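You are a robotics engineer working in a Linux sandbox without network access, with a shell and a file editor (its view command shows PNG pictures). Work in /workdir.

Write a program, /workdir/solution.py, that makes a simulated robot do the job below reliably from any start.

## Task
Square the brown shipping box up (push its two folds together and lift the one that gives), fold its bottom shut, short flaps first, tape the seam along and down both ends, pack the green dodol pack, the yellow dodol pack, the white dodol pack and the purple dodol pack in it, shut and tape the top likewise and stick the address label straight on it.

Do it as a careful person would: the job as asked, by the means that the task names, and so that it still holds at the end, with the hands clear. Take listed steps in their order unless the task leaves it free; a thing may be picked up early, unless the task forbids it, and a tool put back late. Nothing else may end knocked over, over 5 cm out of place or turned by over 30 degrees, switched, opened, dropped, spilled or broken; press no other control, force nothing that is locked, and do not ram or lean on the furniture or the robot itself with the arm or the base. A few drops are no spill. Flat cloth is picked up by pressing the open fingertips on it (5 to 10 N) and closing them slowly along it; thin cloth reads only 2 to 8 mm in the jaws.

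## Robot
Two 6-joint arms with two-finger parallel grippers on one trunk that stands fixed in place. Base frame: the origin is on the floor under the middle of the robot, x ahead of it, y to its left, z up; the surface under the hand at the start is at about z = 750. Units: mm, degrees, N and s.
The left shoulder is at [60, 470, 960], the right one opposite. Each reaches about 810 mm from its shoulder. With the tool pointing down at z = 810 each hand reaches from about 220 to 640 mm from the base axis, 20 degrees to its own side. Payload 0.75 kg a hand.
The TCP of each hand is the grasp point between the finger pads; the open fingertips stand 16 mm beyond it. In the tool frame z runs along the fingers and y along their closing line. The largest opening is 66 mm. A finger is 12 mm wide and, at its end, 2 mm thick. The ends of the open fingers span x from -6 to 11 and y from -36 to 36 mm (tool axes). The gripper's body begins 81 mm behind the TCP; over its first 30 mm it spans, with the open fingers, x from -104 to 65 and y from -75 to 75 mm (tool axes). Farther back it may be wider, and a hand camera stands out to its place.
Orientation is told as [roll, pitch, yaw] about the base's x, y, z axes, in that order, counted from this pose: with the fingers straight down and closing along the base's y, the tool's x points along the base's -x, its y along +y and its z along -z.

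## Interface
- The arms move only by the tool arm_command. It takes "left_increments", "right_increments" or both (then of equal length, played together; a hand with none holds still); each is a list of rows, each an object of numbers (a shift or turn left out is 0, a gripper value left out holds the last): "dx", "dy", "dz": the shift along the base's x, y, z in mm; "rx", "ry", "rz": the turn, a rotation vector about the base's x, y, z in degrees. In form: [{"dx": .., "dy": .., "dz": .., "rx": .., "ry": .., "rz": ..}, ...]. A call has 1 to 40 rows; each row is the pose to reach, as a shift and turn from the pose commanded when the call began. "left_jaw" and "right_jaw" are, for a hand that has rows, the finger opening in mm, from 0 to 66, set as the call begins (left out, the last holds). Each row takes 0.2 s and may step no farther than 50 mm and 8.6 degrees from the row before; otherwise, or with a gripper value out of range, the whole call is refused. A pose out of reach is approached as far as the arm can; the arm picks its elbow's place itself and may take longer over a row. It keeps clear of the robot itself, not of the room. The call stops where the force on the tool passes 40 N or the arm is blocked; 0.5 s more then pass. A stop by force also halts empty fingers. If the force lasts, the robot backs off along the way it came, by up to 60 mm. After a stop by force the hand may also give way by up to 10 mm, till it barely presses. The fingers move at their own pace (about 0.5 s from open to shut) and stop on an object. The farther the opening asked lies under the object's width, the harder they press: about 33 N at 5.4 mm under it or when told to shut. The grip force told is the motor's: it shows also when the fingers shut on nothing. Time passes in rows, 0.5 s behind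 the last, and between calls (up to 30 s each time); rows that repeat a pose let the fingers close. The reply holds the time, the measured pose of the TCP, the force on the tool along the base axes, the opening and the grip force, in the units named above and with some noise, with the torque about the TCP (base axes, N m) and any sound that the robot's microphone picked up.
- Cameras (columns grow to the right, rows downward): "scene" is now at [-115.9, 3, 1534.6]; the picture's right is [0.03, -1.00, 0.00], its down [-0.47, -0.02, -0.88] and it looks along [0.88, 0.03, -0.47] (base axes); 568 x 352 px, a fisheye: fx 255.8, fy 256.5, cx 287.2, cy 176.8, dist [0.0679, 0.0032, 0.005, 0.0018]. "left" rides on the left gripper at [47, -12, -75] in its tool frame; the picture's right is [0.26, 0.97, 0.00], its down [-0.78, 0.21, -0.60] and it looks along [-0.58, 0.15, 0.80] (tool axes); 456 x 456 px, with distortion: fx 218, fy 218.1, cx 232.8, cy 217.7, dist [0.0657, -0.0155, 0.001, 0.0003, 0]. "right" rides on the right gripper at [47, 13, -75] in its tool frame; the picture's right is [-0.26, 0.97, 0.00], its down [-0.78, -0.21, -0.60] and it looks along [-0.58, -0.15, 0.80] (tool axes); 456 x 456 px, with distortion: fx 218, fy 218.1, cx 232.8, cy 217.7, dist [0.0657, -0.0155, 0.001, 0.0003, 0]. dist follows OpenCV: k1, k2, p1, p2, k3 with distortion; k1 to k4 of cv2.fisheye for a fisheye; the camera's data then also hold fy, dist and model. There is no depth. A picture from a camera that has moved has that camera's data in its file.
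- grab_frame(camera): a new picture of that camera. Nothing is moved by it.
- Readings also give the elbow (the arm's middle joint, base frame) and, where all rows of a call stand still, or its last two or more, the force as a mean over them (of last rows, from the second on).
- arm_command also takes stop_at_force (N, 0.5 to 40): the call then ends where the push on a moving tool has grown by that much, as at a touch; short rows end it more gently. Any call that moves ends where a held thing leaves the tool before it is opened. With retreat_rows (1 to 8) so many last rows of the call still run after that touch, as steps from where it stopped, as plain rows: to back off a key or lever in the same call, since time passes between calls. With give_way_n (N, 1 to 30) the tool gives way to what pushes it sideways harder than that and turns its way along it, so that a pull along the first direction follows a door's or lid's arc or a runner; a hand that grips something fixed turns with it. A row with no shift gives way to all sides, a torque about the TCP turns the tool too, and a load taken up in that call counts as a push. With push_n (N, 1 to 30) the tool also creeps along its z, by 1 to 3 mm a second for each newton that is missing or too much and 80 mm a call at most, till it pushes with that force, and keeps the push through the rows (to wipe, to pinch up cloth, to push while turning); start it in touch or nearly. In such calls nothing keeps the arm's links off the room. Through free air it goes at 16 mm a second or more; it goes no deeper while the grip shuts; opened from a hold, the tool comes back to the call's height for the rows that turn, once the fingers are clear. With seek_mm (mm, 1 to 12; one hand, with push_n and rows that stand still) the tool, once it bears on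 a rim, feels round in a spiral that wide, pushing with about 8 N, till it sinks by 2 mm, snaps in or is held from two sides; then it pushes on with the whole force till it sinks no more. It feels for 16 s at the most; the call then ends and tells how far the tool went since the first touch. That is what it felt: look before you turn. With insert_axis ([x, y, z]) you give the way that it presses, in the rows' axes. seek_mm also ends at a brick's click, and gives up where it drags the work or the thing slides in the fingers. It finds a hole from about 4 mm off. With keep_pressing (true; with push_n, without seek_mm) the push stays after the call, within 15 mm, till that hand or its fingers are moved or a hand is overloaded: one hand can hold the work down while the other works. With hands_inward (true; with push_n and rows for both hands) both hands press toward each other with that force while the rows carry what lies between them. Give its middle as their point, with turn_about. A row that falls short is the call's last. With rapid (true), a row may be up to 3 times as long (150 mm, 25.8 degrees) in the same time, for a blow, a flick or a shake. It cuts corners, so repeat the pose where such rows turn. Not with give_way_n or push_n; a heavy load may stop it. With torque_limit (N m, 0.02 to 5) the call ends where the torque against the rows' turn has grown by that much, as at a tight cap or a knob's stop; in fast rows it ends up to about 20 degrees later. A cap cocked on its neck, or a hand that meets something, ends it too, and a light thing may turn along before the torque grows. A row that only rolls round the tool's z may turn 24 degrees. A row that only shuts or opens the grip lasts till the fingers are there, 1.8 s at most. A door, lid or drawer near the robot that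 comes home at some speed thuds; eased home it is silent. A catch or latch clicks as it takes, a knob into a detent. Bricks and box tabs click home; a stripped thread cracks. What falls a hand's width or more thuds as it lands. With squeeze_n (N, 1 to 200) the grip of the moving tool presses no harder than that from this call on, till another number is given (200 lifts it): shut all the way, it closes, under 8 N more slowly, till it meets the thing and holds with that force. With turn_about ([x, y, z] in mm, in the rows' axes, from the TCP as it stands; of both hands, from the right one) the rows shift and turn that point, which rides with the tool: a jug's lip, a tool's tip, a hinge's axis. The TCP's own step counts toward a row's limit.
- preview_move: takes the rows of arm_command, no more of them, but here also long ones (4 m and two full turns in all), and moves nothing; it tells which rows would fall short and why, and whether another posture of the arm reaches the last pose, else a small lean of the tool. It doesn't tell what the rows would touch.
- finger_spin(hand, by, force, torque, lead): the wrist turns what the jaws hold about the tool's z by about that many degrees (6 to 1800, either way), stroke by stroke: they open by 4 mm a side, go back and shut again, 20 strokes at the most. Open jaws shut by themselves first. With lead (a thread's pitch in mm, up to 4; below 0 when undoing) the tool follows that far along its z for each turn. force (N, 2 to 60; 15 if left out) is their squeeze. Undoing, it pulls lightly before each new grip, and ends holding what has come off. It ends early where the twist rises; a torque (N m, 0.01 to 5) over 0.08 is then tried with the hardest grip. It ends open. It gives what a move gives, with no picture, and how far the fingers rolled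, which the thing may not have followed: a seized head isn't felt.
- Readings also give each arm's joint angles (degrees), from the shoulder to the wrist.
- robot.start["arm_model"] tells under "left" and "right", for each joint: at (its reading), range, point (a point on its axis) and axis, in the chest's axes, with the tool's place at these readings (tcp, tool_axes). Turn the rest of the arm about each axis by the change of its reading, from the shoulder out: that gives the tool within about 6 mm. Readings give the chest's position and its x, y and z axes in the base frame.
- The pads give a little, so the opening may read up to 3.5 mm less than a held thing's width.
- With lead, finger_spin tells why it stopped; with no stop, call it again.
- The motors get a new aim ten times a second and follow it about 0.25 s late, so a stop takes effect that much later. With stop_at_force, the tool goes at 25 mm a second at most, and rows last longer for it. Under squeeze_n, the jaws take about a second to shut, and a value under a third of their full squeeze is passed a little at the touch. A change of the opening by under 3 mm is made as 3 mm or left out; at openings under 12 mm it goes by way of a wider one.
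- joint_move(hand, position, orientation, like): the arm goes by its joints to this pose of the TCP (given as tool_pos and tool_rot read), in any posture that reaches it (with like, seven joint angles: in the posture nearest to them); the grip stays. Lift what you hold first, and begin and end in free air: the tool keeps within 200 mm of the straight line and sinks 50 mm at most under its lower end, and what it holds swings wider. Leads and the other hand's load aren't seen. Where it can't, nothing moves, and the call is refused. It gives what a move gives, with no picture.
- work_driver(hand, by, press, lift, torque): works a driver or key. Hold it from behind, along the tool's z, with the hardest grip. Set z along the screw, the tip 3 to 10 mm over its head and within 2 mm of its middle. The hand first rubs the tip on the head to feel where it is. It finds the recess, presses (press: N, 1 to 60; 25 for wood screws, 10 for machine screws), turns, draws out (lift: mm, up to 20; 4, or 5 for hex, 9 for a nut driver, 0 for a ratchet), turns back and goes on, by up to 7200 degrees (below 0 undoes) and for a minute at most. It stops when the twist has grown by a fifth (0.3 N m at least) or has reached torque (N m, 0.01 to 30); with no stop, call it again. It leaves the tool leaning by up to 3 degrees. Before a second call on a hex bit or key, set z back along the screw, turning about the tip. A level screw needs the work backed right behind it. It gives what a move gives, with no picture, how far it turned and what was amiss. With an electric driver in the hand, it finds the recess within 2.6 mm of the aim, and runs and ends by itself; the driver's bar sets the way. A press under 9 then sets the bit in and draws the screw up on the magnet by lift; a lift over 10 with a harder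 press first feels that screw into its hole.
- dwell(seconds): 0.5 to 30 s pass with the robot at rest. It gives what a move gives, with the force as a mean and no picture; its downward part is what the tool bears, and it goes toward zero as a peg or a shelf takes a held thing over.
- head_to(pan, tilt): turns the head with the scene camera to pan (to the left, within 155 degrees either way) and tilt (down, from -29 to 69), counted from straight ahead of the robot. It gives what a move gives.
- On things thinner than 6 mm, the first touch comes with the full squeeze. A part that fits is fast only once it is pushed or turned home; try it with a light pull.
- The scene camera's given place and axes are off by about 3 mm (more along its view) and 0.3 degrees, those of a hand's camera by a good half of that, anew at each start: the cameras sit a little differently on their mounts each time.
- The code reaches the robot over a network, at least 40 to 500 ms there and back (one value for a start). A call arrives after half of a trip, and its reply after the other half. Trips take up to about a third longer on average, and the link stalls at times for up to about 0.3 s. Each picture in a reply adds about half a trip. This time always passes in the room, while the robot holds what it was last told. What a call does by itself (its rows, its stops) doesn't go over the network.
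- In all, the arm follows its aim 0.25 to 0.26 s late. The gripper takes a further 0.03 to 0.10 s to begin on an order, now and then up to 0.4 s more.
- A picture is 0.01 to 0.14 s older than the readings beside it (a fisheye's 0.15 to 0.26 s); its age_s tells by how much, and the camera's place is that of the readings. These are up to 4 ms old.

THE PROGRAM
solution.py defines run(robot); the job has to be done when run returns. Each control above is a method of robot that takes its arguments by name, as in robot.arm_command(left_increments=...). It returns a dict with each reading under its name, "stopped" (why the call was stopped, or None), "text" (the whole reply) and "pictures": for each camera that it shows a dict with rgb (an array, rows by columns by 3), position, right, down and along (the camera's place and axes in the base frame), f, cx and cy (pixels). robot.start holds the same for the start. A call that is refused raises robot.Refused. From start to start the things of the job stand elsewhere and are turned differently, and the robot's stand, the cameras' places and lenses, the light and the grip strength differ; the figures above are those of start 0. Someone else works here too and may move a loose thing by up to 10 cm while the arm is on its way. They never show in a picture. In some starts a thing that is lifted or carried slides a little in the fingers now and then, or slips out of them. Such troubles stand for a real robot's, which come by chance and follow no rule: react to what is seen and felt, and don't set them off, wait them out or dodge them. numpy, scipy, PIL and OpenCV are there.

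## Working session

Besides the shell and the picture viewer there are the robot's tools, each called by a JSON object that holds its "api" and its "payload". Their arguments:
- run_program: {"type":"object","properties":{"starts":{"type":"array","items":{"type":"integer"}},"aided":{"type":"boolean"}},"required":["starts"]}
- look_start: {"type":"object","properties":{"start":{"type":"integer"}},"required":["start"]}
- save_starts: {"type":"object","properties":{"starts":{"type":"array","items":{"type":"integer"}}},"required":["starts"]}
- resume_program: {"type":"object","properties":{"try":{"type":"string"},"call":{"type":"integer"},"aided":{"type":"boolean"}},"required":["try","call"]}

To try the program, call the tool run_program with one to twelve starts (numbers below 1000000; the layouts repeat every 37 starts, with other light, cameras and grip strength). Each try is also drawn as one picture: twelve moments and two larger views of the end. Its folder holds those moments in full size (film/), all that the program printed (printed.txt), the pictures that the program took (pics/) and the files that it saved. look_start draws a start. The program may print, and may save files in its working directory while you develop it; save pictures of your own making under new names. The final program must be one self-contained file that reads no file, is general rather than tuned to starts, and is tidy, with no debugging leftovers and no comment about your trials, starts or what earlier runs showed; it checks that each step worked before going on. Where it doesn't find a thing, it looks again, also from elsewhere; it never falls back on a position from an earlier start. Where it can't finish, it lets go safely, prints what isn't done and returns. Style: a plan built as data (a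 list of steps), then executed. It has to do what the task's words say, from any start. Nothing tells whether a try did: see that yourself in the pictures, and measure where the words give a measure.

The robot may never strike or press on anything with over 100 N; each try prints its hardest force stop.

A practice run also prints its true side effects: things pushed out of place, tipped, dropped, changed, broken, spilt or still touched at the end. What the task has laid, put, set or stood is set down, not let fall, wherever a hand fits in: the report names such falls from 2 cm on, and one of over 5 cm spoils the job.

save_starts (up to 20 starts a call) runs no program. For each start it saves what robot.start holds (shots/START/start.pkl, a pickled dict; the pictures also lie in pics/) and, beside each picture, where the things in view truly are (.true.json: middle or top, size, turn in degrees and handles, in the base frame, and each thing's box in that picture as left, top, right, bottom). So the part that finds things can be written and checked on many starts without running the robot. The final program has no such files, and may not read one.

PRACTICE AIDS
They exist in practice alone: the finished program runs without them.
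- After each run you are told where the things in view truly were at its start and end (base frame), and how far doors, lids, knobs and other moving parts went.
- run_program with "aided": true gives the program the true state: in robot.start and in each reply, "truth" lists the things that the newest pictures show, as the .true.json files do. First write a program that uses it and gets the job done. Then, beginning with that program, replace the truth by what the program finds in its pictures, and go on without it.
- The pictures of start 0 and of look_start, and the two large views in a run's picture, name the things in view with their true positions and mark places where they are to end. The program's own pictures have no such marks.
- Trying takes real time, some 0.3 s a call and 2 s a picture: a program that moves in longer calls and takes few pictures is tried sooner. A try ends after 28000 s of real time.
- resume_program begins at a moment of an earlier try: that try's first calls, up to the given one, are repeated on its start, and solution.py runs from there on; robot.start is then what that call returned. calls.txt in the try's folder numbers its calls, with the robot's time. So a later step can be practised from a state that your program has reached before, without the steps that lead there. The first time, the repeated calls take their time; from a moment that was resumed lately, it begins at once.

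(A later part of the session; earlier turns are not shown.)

```bash
cd /workdir; ls; wc -l prog/*
```

```text
__pycache__
dev.py
dry.py
exp
mk.sh
mont.py
old
pics
prog
runs
shots
solution.py
src
start0
v
   16 prog/00_head.py
  246 prog/10_geometry.py
  197 prog/20_shapes.py
  208 prog/30_arms.py
  270 prog/40_view.py
  183 prog/50_world.py
  297 prog/60_paths.py
   96 prog/95_debug.py
 1513 total
```

```bash
cd /workdir; cat prog/00_head.py prog/10_geometry.py prog/20_shapes.py
```

```text
"""Squares a flat shipping box up, shuts and tapes its bottom, packs it, shuts and tapes its top and labels it."""

import itertools
import math

import cv2
import numpy as np
from scipy.ndimage import map_coordinates
from scipy.optimize import least_squares
from scipy.spatial.transform import Rotation


class Failed(Exception):
    """A step did not work."""


# ---------------------------------------------------------------- geometry (mm, degrees)

X, Y, UP = np.eye(3)
SIDE = {"left": 1.0, "right": -1.0}
OTHER = {"left": "right", "right": "left"}


def vec(*v):
    return np.array(v, float)


def norm(v):
    return math.sqrt(np.dot(v, v))


def unit(v):
    return np.asarray(v, float) / norm(v)


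def sin(degrees):
    return math.sin(math.radians(degrees))


def cos(degrees):
    return math.cos(math.radians(degrees))


def atan(y, x):
    return math.degrees(math.atan2(y, x))


def acos(x):
    return math.degrees(math.acos(max(-1.0, min(1.0, x))))


def wrap(degrees, period=360.0):
    return (degrees + period / 2) % period - period / 2


def cross(a, b):
    return vec(a[1] * b[2] - a[2] * b[1], a[2] * b[0] - a[0] * b[2], a[0] * b[1] - a[1] * b[0])


def from_rotvec(v):
    return cv2.Rodrigues(np.radians(np.asarray(v, float)))[0]


def rotvec(R):
    return np.degrees(cv2.Rodrigues(np.ascontiguousarray(R))[0].ravel())


def rot(axis, degrees):
    return from_rotvec(unit(axis) * degrees)


def pose(R=None, p=None):
    T = np.eye(4)
    if R is not None:
        T[:3, :3] = R
    if p is not None:
        T[:3, 3] = p
    return T


def level(x, y, z, yaw):
    return pose(rot(UP, yaw), (x, y, z))


def small_move(p):
    """The pose of three turns and three shifts."""
    return pose(from_rotvec(p[:3]), p[3:6])


def yaw_of(T):
    return atan(T[1, 0], T[0, 0])


def inv(T):
    return pose(T[:3, :3].T, -T[:3, :3].T @ T[:3, 3])


def apply(T, points):
    return np.asarray(points, float) @ T[:3, :3].T + T[:3, 3]


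def shifted(T, d):
    return pose(T[:3, :3], T[:3, 3] + d)


def raised(T, height):
    return shifted(T, UP * height)


def backed(T, distance):
    return shifted(T, -distance * T[:3, 2])


def blend(A, B, t):
    R = from_rotvec(t * rotvec(B[:3, :3] @ A[:3, :3].T)) @ A[:3, :3]
    return pose(R, A[:3, 3] + t * (B[:3, 3] - A[:3, 3]))


def gap(A, B):
    """Distance and angle between two poses."""
    return norm(A[:3, 3] - B[:3, 3]), acos(((A[:3, :3] * B[:3, :3]).sum() - 1) / 2)


def lean(bearing, tilt):
    """The direction that leans from straight down toward a bearing."""
    return vec(cos(bearing) * sin(tilt), sin(bearing) * sin(tilt), -cos(tilt))


def tool_axes(along, closing):
    """Axes of a tool whose fingers point `along` and close as nearly as can be along `closing`."""
    z = unit(along)
    y = unit(closing - z * np.dot(closing, z))
    return np.column_stack([cross(y, z), y, z])


def touching(R, point, part):
    """The tool pose with axes R that has its point `part` on `point`."""
    return pose(R, point - R @ np.asarray(part, float))


def pushing(place):
    """A place on a path is a pose, or a pose and the force to push with there."""
    return place if isinstance(place, tuple) else (place, np.zeros(3))


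def spaced(starts, paths, step, turn):
    """The paths of one or two hands cut into rows of pose and push that keep in step with each other."""
    rows, at = {h: [] for h in paths}, {h: pushing(place) for h, place in starts.items()}
    for i in range(max(map(len, paths.values()))):
        to = {h: pushing(p[min(i, len(p) - 1)]) for h, p in paths.items()}
        n = math.ceil(max(max(*np.divide(gap(at[h][0], to[h][0]), (step, turn)), norm(at[h][1] - to[h][1]) / 3, 1)
                          for h in paths))
        for h in paths:
            rows[h] += [(blend(at[h][0], to[h][0], k / n), at[h][1] + k / n * (to[h][1] - at[h][1]))
                        for k in range(1, n + 1)]
        at = to
    return rows


def along(path, step=30.0, turn=7.0):
    """Closely spaced poses of one path."""
    poses = [pushing(place)[0] for place in path]
    return [T for T, _ in spaced({0: poses[0]}, {0: poses}, step, turn)[0]]


# ---------------------------------------------------------------- arm kinematics

UPPER_ARM, UPPER_ARM_BEND, FOREARM, HAND_LENGTH = 305.9, 11.31, 300.0, 199.8
JOINT_LOW = vec(-175, -104, 22, -175, -105, -175)
JOINT_HIGH = vec(175, 70, 178, 175, 126, 175)
TOOL_DOWN = np.diag([-1.0, 1.0, -1.0])


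def turn_zy(a, b):
    """A turn about z, then one about the turned y."""
    ca, sa, cb, sb = cos(a), sin(a), cos(b), sin(b)
    return np.array([[ca * cb, -sa, ca * sb], [sa * cb, ca, sa * sb], [-sb, 0, cb]])


def joint_margin(q):
    return float(min((q - JOINT_LOW).min(), (JOINT_HIGH - q).min()))


class Chain:
    """The links and the six joints of an arm."""

    def __init__(self, hand):
        self.hand, self.sign, self.shoulder = hand, -SIDE[hand], vec(59.7, 470 * SIDE[hand], 960)

    def forward(self, q):
        """Tool pose, elbow and wrist."""
        s = self.sign
        elbow = self.shoulder + turn_zy(s * q[0], q[1] + UPPER_ARM_BEND)[:, 2] * UPPER_ARM
        R = turn_zy(s * q[0], q[1] + q[2])
        wrist = elbow + R[:, 2] * FOREARM
        R = R @ turn_zy(s * q[3], q[4]) @ turn_zy(s * q[5], 0)
        return pose(R, wrist + R[:, 2] * HAND_LENGTH), elbow, wrist

    def tool(self, q):
        return self.forward(q)[0]

    def postures(self, T):
        """Both wrist postures for a tool pose, within the joints' ranges or not; none if it is too far."""
        s, w = self.sign, T[:3, 3] - T[:3, 2] * HAND_LENGTH - self.shoulder
        d = norm(w)
        if not 60 < d < UPPER_ARM + FOREARM:
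            return []
        swing = atan(w[1], w[0])
        q1 = acos(w[2] / d) - acos((UPPER_ARM ** 2 + d * d - FOREARM ** 2) / (2 * UPPER_ARM * d)) - UPPER_ARM_BEND
        q2 = 180 - acos((UPPER_ARM ** 2 + FOREARM ** 2 - d * d) / (2 * UPPER_ARM * FOREARM)) + UPPER_ARM_BEND
        M = turn_zy(swing, q1 + q2).T @ T[:3, :3]
        a, b, c = atan(M[1, 2], M[0, 2]), acos(M[2, 2]), atan(M[2, 1], -M[2, 0])
        return [vec(s * swing, q1, q2, s * a, b, s * c),
                vec(s * swing, q1, q2, s * wrap(a + 180), -b, s * wrap(c + 180))]

    def nearest(self, T, like):
        return min(self.postures(T), key=lambda q: np.abs(wrap(q - like))[3:].sum(), default=None)

    def follow(self, poses, q, margin=1.5):
        """Joint angles along closely spaced poses from the posture q on; None where the arm cannot follow."""
        course = []
        for T in poses:
            last, q = q, self.nearest(T, q)
            if q is None or joint_margin(q) < margin or np.abs(q - last).max() > 45:
                return None
            course.append(q)
        return course

    def courses(self, path, margin=3.0):
        """The ways in which the joints can take the tool along a path."""
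        if not all(self.postures(pushing(place)[0]) for place in path):
            return []
        poses = along(path)
        return [course for q in self.postures(poses[0]) for course in [self.follow(poses, q, margin)] if course]

    def torques(self, q, load, push, tip):
        """What each joint bears (N m) with a held `load` (kg, middle) while the tool's point `tip` pushes."""
        T, elbow, wrist = self.forward(q)
        s, shoulder = self.sign, self.shoulder
        pitch, forearm = rot(UP, s * q[0])[:, 1], unit(wrist - elbow)
        axes = np.array([s * UP, pitch, pitch, s * forearm, rot(forearm, s * q[3]) @ pitch, s * T[:3, 2]])
        origins = np.array([shoulder, shoulder, elbow, wrist, wrist, wrist])
        torques, weight = np.zeros(6), -9.81 * UP
        for force, at, joints in ((0.8 * weight, shoulder + 0.75 * (elbow - shoulder), 2),
                                  (0.75 * weight, elbow + 0.55 * (wrist - elbow), 3),
                                  (0.9 * weight, apply(T, (-8, 0, -120)), 6),
                                  (load[0] * weight, apply(T, load[1]), 6), (-push, apply(T, tip), 6)):
            torques[:joints] += (axes[:joints] * np.cross((at - origins[:joints]) / 1000, force)).sum(1)
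        return torques

    def clearance(self, course, points, obstacles, needed=-math.inf):
        """How near the points of the hand, and the forearm, come to the obstacles; gives up once below `needed`."""
        least = math.inf
        for q in course:
            T, elbow, wrist = self.forward(q)
            least = min(least, obstacles.clearance(apply(T, points)),
                        obstacles.clearance(np.linspace(elbow, wrist, 12), 90) - 32)
            if least < needed:
                break
        return least


# ---------------------------------------------------------------- shapes of the things and of the robot

class Solids:
    """Blocks and cylinders (round about their own z), each with middle, axes, half sizes and colour."""

    def __init__(self, middles, axes, sizes, colours, rounds=None):
        self.middles, self.axes = np.reshape(middles, (-1, 3)), np.reshape(axes, (-1, 3, 3))
        self.sizes, self.colours = np.reshape(sizes, (-1, 3)), list(colours)
        self.rounds = np.zeros(len(self.colours), bool) if rounds is None else np.array(rounds, bool)

    def __add__(self, other):
        return Solids(np.r_[self.middles, other.middles], np.r_[self.axes, other.axes], np.r_[self.sizes, other.sizes],
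                      self.colours + other.colours, np.r_[self.rounds, other.rounds])

    def __getitem__(self, index):
        return Solids(self.middles[index], self.axes[index], self.sizes[index], np.array(self.colours)[index],
                      self.rounds[index])

    def at(self, T):
        return Solids(apply(T, self.middles), T[:3, :3] @ self.axes, self.sizes, self.colours, self.rounds)

    def grown(self, by):
        return Solids(self.middles, self.axes, self.sizes + by, self.colours, self.rounds)

    def place(self, index, local):
        """Points given as fractions of the half sizes of the solids `index`."""
        return self.middles[index] + np.einsum("nij,nj->ni", self.axes[index], local * self.sizes[index])

    def points(self, pitch=16.0):
        """Points all over the surfaces."""
        index, local = [], []
        for i, size in enumerate(self.sizes):
            grid = np.array(list(itertools.product(*(np.linspace(-1, 1, math.ceil(2 * s / pitch) + 1) for s in size))))
            grid = grid[np.abs(grid).max(1) == 1]
            if self.rounds[i]:
                grid[:, :2] /= np.maximum(np.hypot(grid[:, 0], grid[:, 1]), 1)[:, None]
            index += [i] * len(grid)
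            local.append(grid)
        return self.place(index, np.concatenate(local))

    def distance(self, points):
        """From each point to the nearest solid; below zero inside."""
        local = np.abs((points - self.middles[:, None]) @ self.axes)
        local[self.rounds, :, 0] = np.hypot(local[self.rounds, :, 0], local[self.rounds, :, 1])
        local[self.rounds, :, 1] = 0
        d = local - self.sizes[:, None]
        return (np.sqrt((np.maximum(d, 0) ** 2).sum(-1)) + np.minimum(d.max(-1), 0)).min(0, initial=np.inf)

    def clearance(self, points, enough=60.0):
        """The least distance of any of the points, counted up to `enough`."""
        low, high = points.min(0) - enough, points.max(0) + enough
        extent = np.einsum("pij,pj->pi", np.abs(self.axes), self.sizes)
        near = ((self.middles + extent > low) & (self.middles - extent < high)).all(1)
        return min(enough, self[near].distance(points).min()) if near.any() else enough

    def hits(self, origin, rays):
        """How far each ray goes till it meets each solid (rays by solids); infinite where it misses."""
        o = ((origin - self.middles)[:, None] @ self.axes)
        d = rays @ self.axes
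        d[np.abs(d) < 1e-9] = 1e-9
        a, b = (-self.sizes[:, None] - o) / d, (self.sizes[:, None] - o) / d
        near, far = np.minimum(a, b).max(-1), np.maximum(a, b).min(-1)
        for i in np.flatnonzero(self.rounds):
            slope, half = (d[i, :, :2] ** 2).sum(1), d[i, :, :2] @ o[i, 0, :2]
            root = half ** 2 - slope * (o[i, 0, :2] @ o[i, 0, :2] - self.sizes[i, 0] ** 2)
            near[i] = np.where(root > 0, np.maximum(near[i], (-half - np.sqrt(np.abs(root))) / slope), np.inf)
            far[i] = np.minimum(far[i], (-half + np.sqrt(np.abs(root))) / slope)
        return np.where((near <= far) & (near > 0), near, np.inf).T


def block(colour, low, high):
    return Solids(np.add(low, high) / 2, np.eye(3), np.subtract(high, low) / 2, [colour])


def cylinder(colour, x, y, radius, low, high):
    return Solids((x, y, (low + high) / 2), np.eye(3), (radius, radius, (high - low) / 2), [colour], [True])


def link(start, end, radius):
    axes = tool_axes(end - start, cross(end - start, vec(0.01, 0.02, 1)))
    return Solids((start + end) / 2, axes, (radius, radius, norm(end - start) / 2 + radius / 2), ["robot"], [True])


NOTHING = Solids([], [], [], [])
BENCH_Z = 750.0
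BENCH = block("bench", (220, -1500, 700), (1200, 900, BENCH_Z))
STAND = (block("robot", (-300, -620, 700), (175, 620, 834)) + block("robot", (-300, -60, 700), (-60, 60, 1600))
         + cylinder("robot", 60, 470, 65, 800, 1000) + cylinder("robot", 60, -470, 65, 800, 1000))

# The hand, in the tool's frame. Its fingers taper to a thin tip.
TIP = vec(3.5, 0, 16)
HAND_BODY = (block("robot", (-30, -75, -105), (15, 75, -75)) + block("robot", (30, -34, -97), (65, 34, -68))
             + block("robot", (-104, -25, -140), (-40, 25, -81)) + block("robot", (-40, -35, -215), (35, 35, -105)))
HAND_BODY_POINTS = HAND_BODY.points()
FINGER_LEVELS = (16, 8, 0, -10, -20, -30, -42, -55, -68)
CAMERA_IN_TOOL = {hand: pose(tool_axes(vec(-0.58, 0.15 * s, 0.8), vec(-0.78, 0.21 * s, -0.6)), (47, -12.5 * s, -75))
                  for hand, s in SIDE.items()}


def finger_section(z):
    """Least x, greatest x and thickness of a finger at this z of the tool."""
    return (np.interp(-z, (-16, 52), (-4, -32)), np.interp(-z, (-16, 52), (11, 31)),
            np.interp(-z, (-16, 30, 55), (2, 20, 25)))


def hand_points(opening):
    fingers = [(x, s * (opening / 2 + y), z) for z in FINGER_LEVELS for low, high, thick in [finger_section(z)]
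               for x in np.linspace(low, high, 2 if z > 0 else 4) for y in (0, thick) for s in (-1, 1)]
    return np.r_[fingers, HAND_BODY_POINTS]


def hand_solids(opening):
    solids = HAND_BODY
    for outer, inner in zip(FINGER_LEVELS, FINGER_LEVELS[1:]):
        low, high, thick = finger_section(inner)
        solids = (solids + block("robot", (low, opening / 2, inner), (high, opening / 2 + thick, outer))
                  + block("robot", (low, -opening / 2 - thick, inner), (high, -opening / 2, outer)))
    return solids


# The box: four walls and eight flaps. Standing, its x runs along the seam, away from the robot.
LENGTH, WIDTH, BOARD, FLAP, SLOT = 220.0, 160.0, 3.5, 81.0, 3.0
RIGHT, NEAR, LEFT, FAR = range(4)
HALF_HEIGHT, OUTWARD = vec(48, 44, 48, 44), np.array([-Y, -X, Y, X])
OPEN, SHUT = np.zeros(4), np.full(4, 90.0)


def box_solids(square, lower, upper):
    """The box about its middle. `square` is 90 once it is squared up; a flap is at 0 in line with its wall."""
    across, outward = vec(-cos(square), sin(square), 0), vec(sin(square), cos(square), 0)
    normal = np.array([-Y, -outward, Y, outward])
    middle = np.array([-across * WIDTH, -X * LENGTH, across * WIDTH, X * LENGTH]) / 2 + normal * BOARD / 2
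    lengthwise, up = np.array([X, across, X, across]), np.tile(UP, (4, 1))
    half, thin = vec(LENGTH, WIDTH, LENGTH, WIDTH) / 2, np.full(4, BOARD / 2)
    middles, axes, sizes = [middle], [np.stack([lengthwise, up, normal], -1)], [np.c_[half, HALF_HEIGHT, thin]]
    for flaps, sign in ((lower, -1), (upper, 1)):
        t = np.radians(flaps)[:, None]
        out, face = sign * up * np.cos(t) - normal * np.sin(t), normal * np.cos(t) + sign * up * np.sin(t)
        middles.append(middle + sign * up * HALF_HEIGHT[:, None] + out * FLAP / 2 + (face - normal) * BOARD / 2)
        axes.append(np.stack([lengthwise, out, face], -1))
        sizes.append(np.c_[half - SLOT, np.full(4, FLAP / 2), thin])
    return Solids(np.concatenate(middles), np.concatenate(axes), np.concatenate(sizes), ["card"] * 12)


class Box:
    """The box's stance ("lying", "bottom up" or "upright"), its place on the bench and how it is folded.

    Lying, the x of its place runs from the left fold to the right one; standing, `flaps` are the upper ones.
    """

    def __init__(self, stance, place, square=90.0, flaps=OPEN):
        self.stance, self.place, self.square, self.flaps = stance, place, square, np.array(flaps, float)

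    def but(self, **changes):
        return Box(**dict(vars(self), **changes))

    @property
    def frame(self):
        """Its middle in the frame of its place."""
        if self.stance == "lying":
            return pose(np.column_stack([-X, UP, Y]), UP * (BOARD + WIDTH / 2 * sin(self.square)))
        return pose(None, UP * (HALF_HEIGHT[0] + (FLAP if self.stance == "bottom up" else 2)))

    @property
    def middle(self):
        return self.place @ self.frame

    @property
    def lid(self):
        """The middle of the upper face, once that is shut."""
        return raised(self.middle, HALF_HEIGHT[0] + BOARD)

    def body(self):
        return box_solids(self.square, SHUT if self.stance == "upright" else OPEN, self.flaps)

    def shape(self):
        return self.body().at(self.frame)

    def solids(self):
        return self.body().at(self.middle)


# A pack, the feeder and the gun have their frames on the bench under their middles; x is along the long side of a
# pack, into the feeder from its label's side, and toward the gun's roller.
PACK_SIZE = vec(85, 48, 36)
PACK_COLOURS = ("green", "yellow", "white", "purple")
FEEDER = block("slate", (-59, -60, 0), (59, 60, 74.5))
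LABEL = block("white", (-45, -30, -0.2), (45, 30, 0.2))
LABEL_ON_FEEDER = pose(None, (-37, 0, 75))
GUN = (cylinder("red", 35.5, 8, 36, 5, 55) + cylinder("tape", 35.5, 8, 54.5, 5, 53)
       + block("red", (-153, -28.8, 11), (-22, -7.2, 47)) + cylinder("black", 141, -50, 11, 4, 55)
       + block("steel", (-38, -38, 0), (130, 0, 3)) + block("steel", (85, -38, 0), (130, -22, 53)))
ROLLER = vec(141, -50, 29)
SHAPES = {colour: block(colour, PACK_SIZE * (-0.5, -0.5, 0), PACK_SIZE * (0.5, 0.5, 1)) for colour in PACK_COLOURS}
SHAPES.update(feeder=FEEDER + LABEL.at(LABEL_ON_FEEDER), gun=GUN)
```

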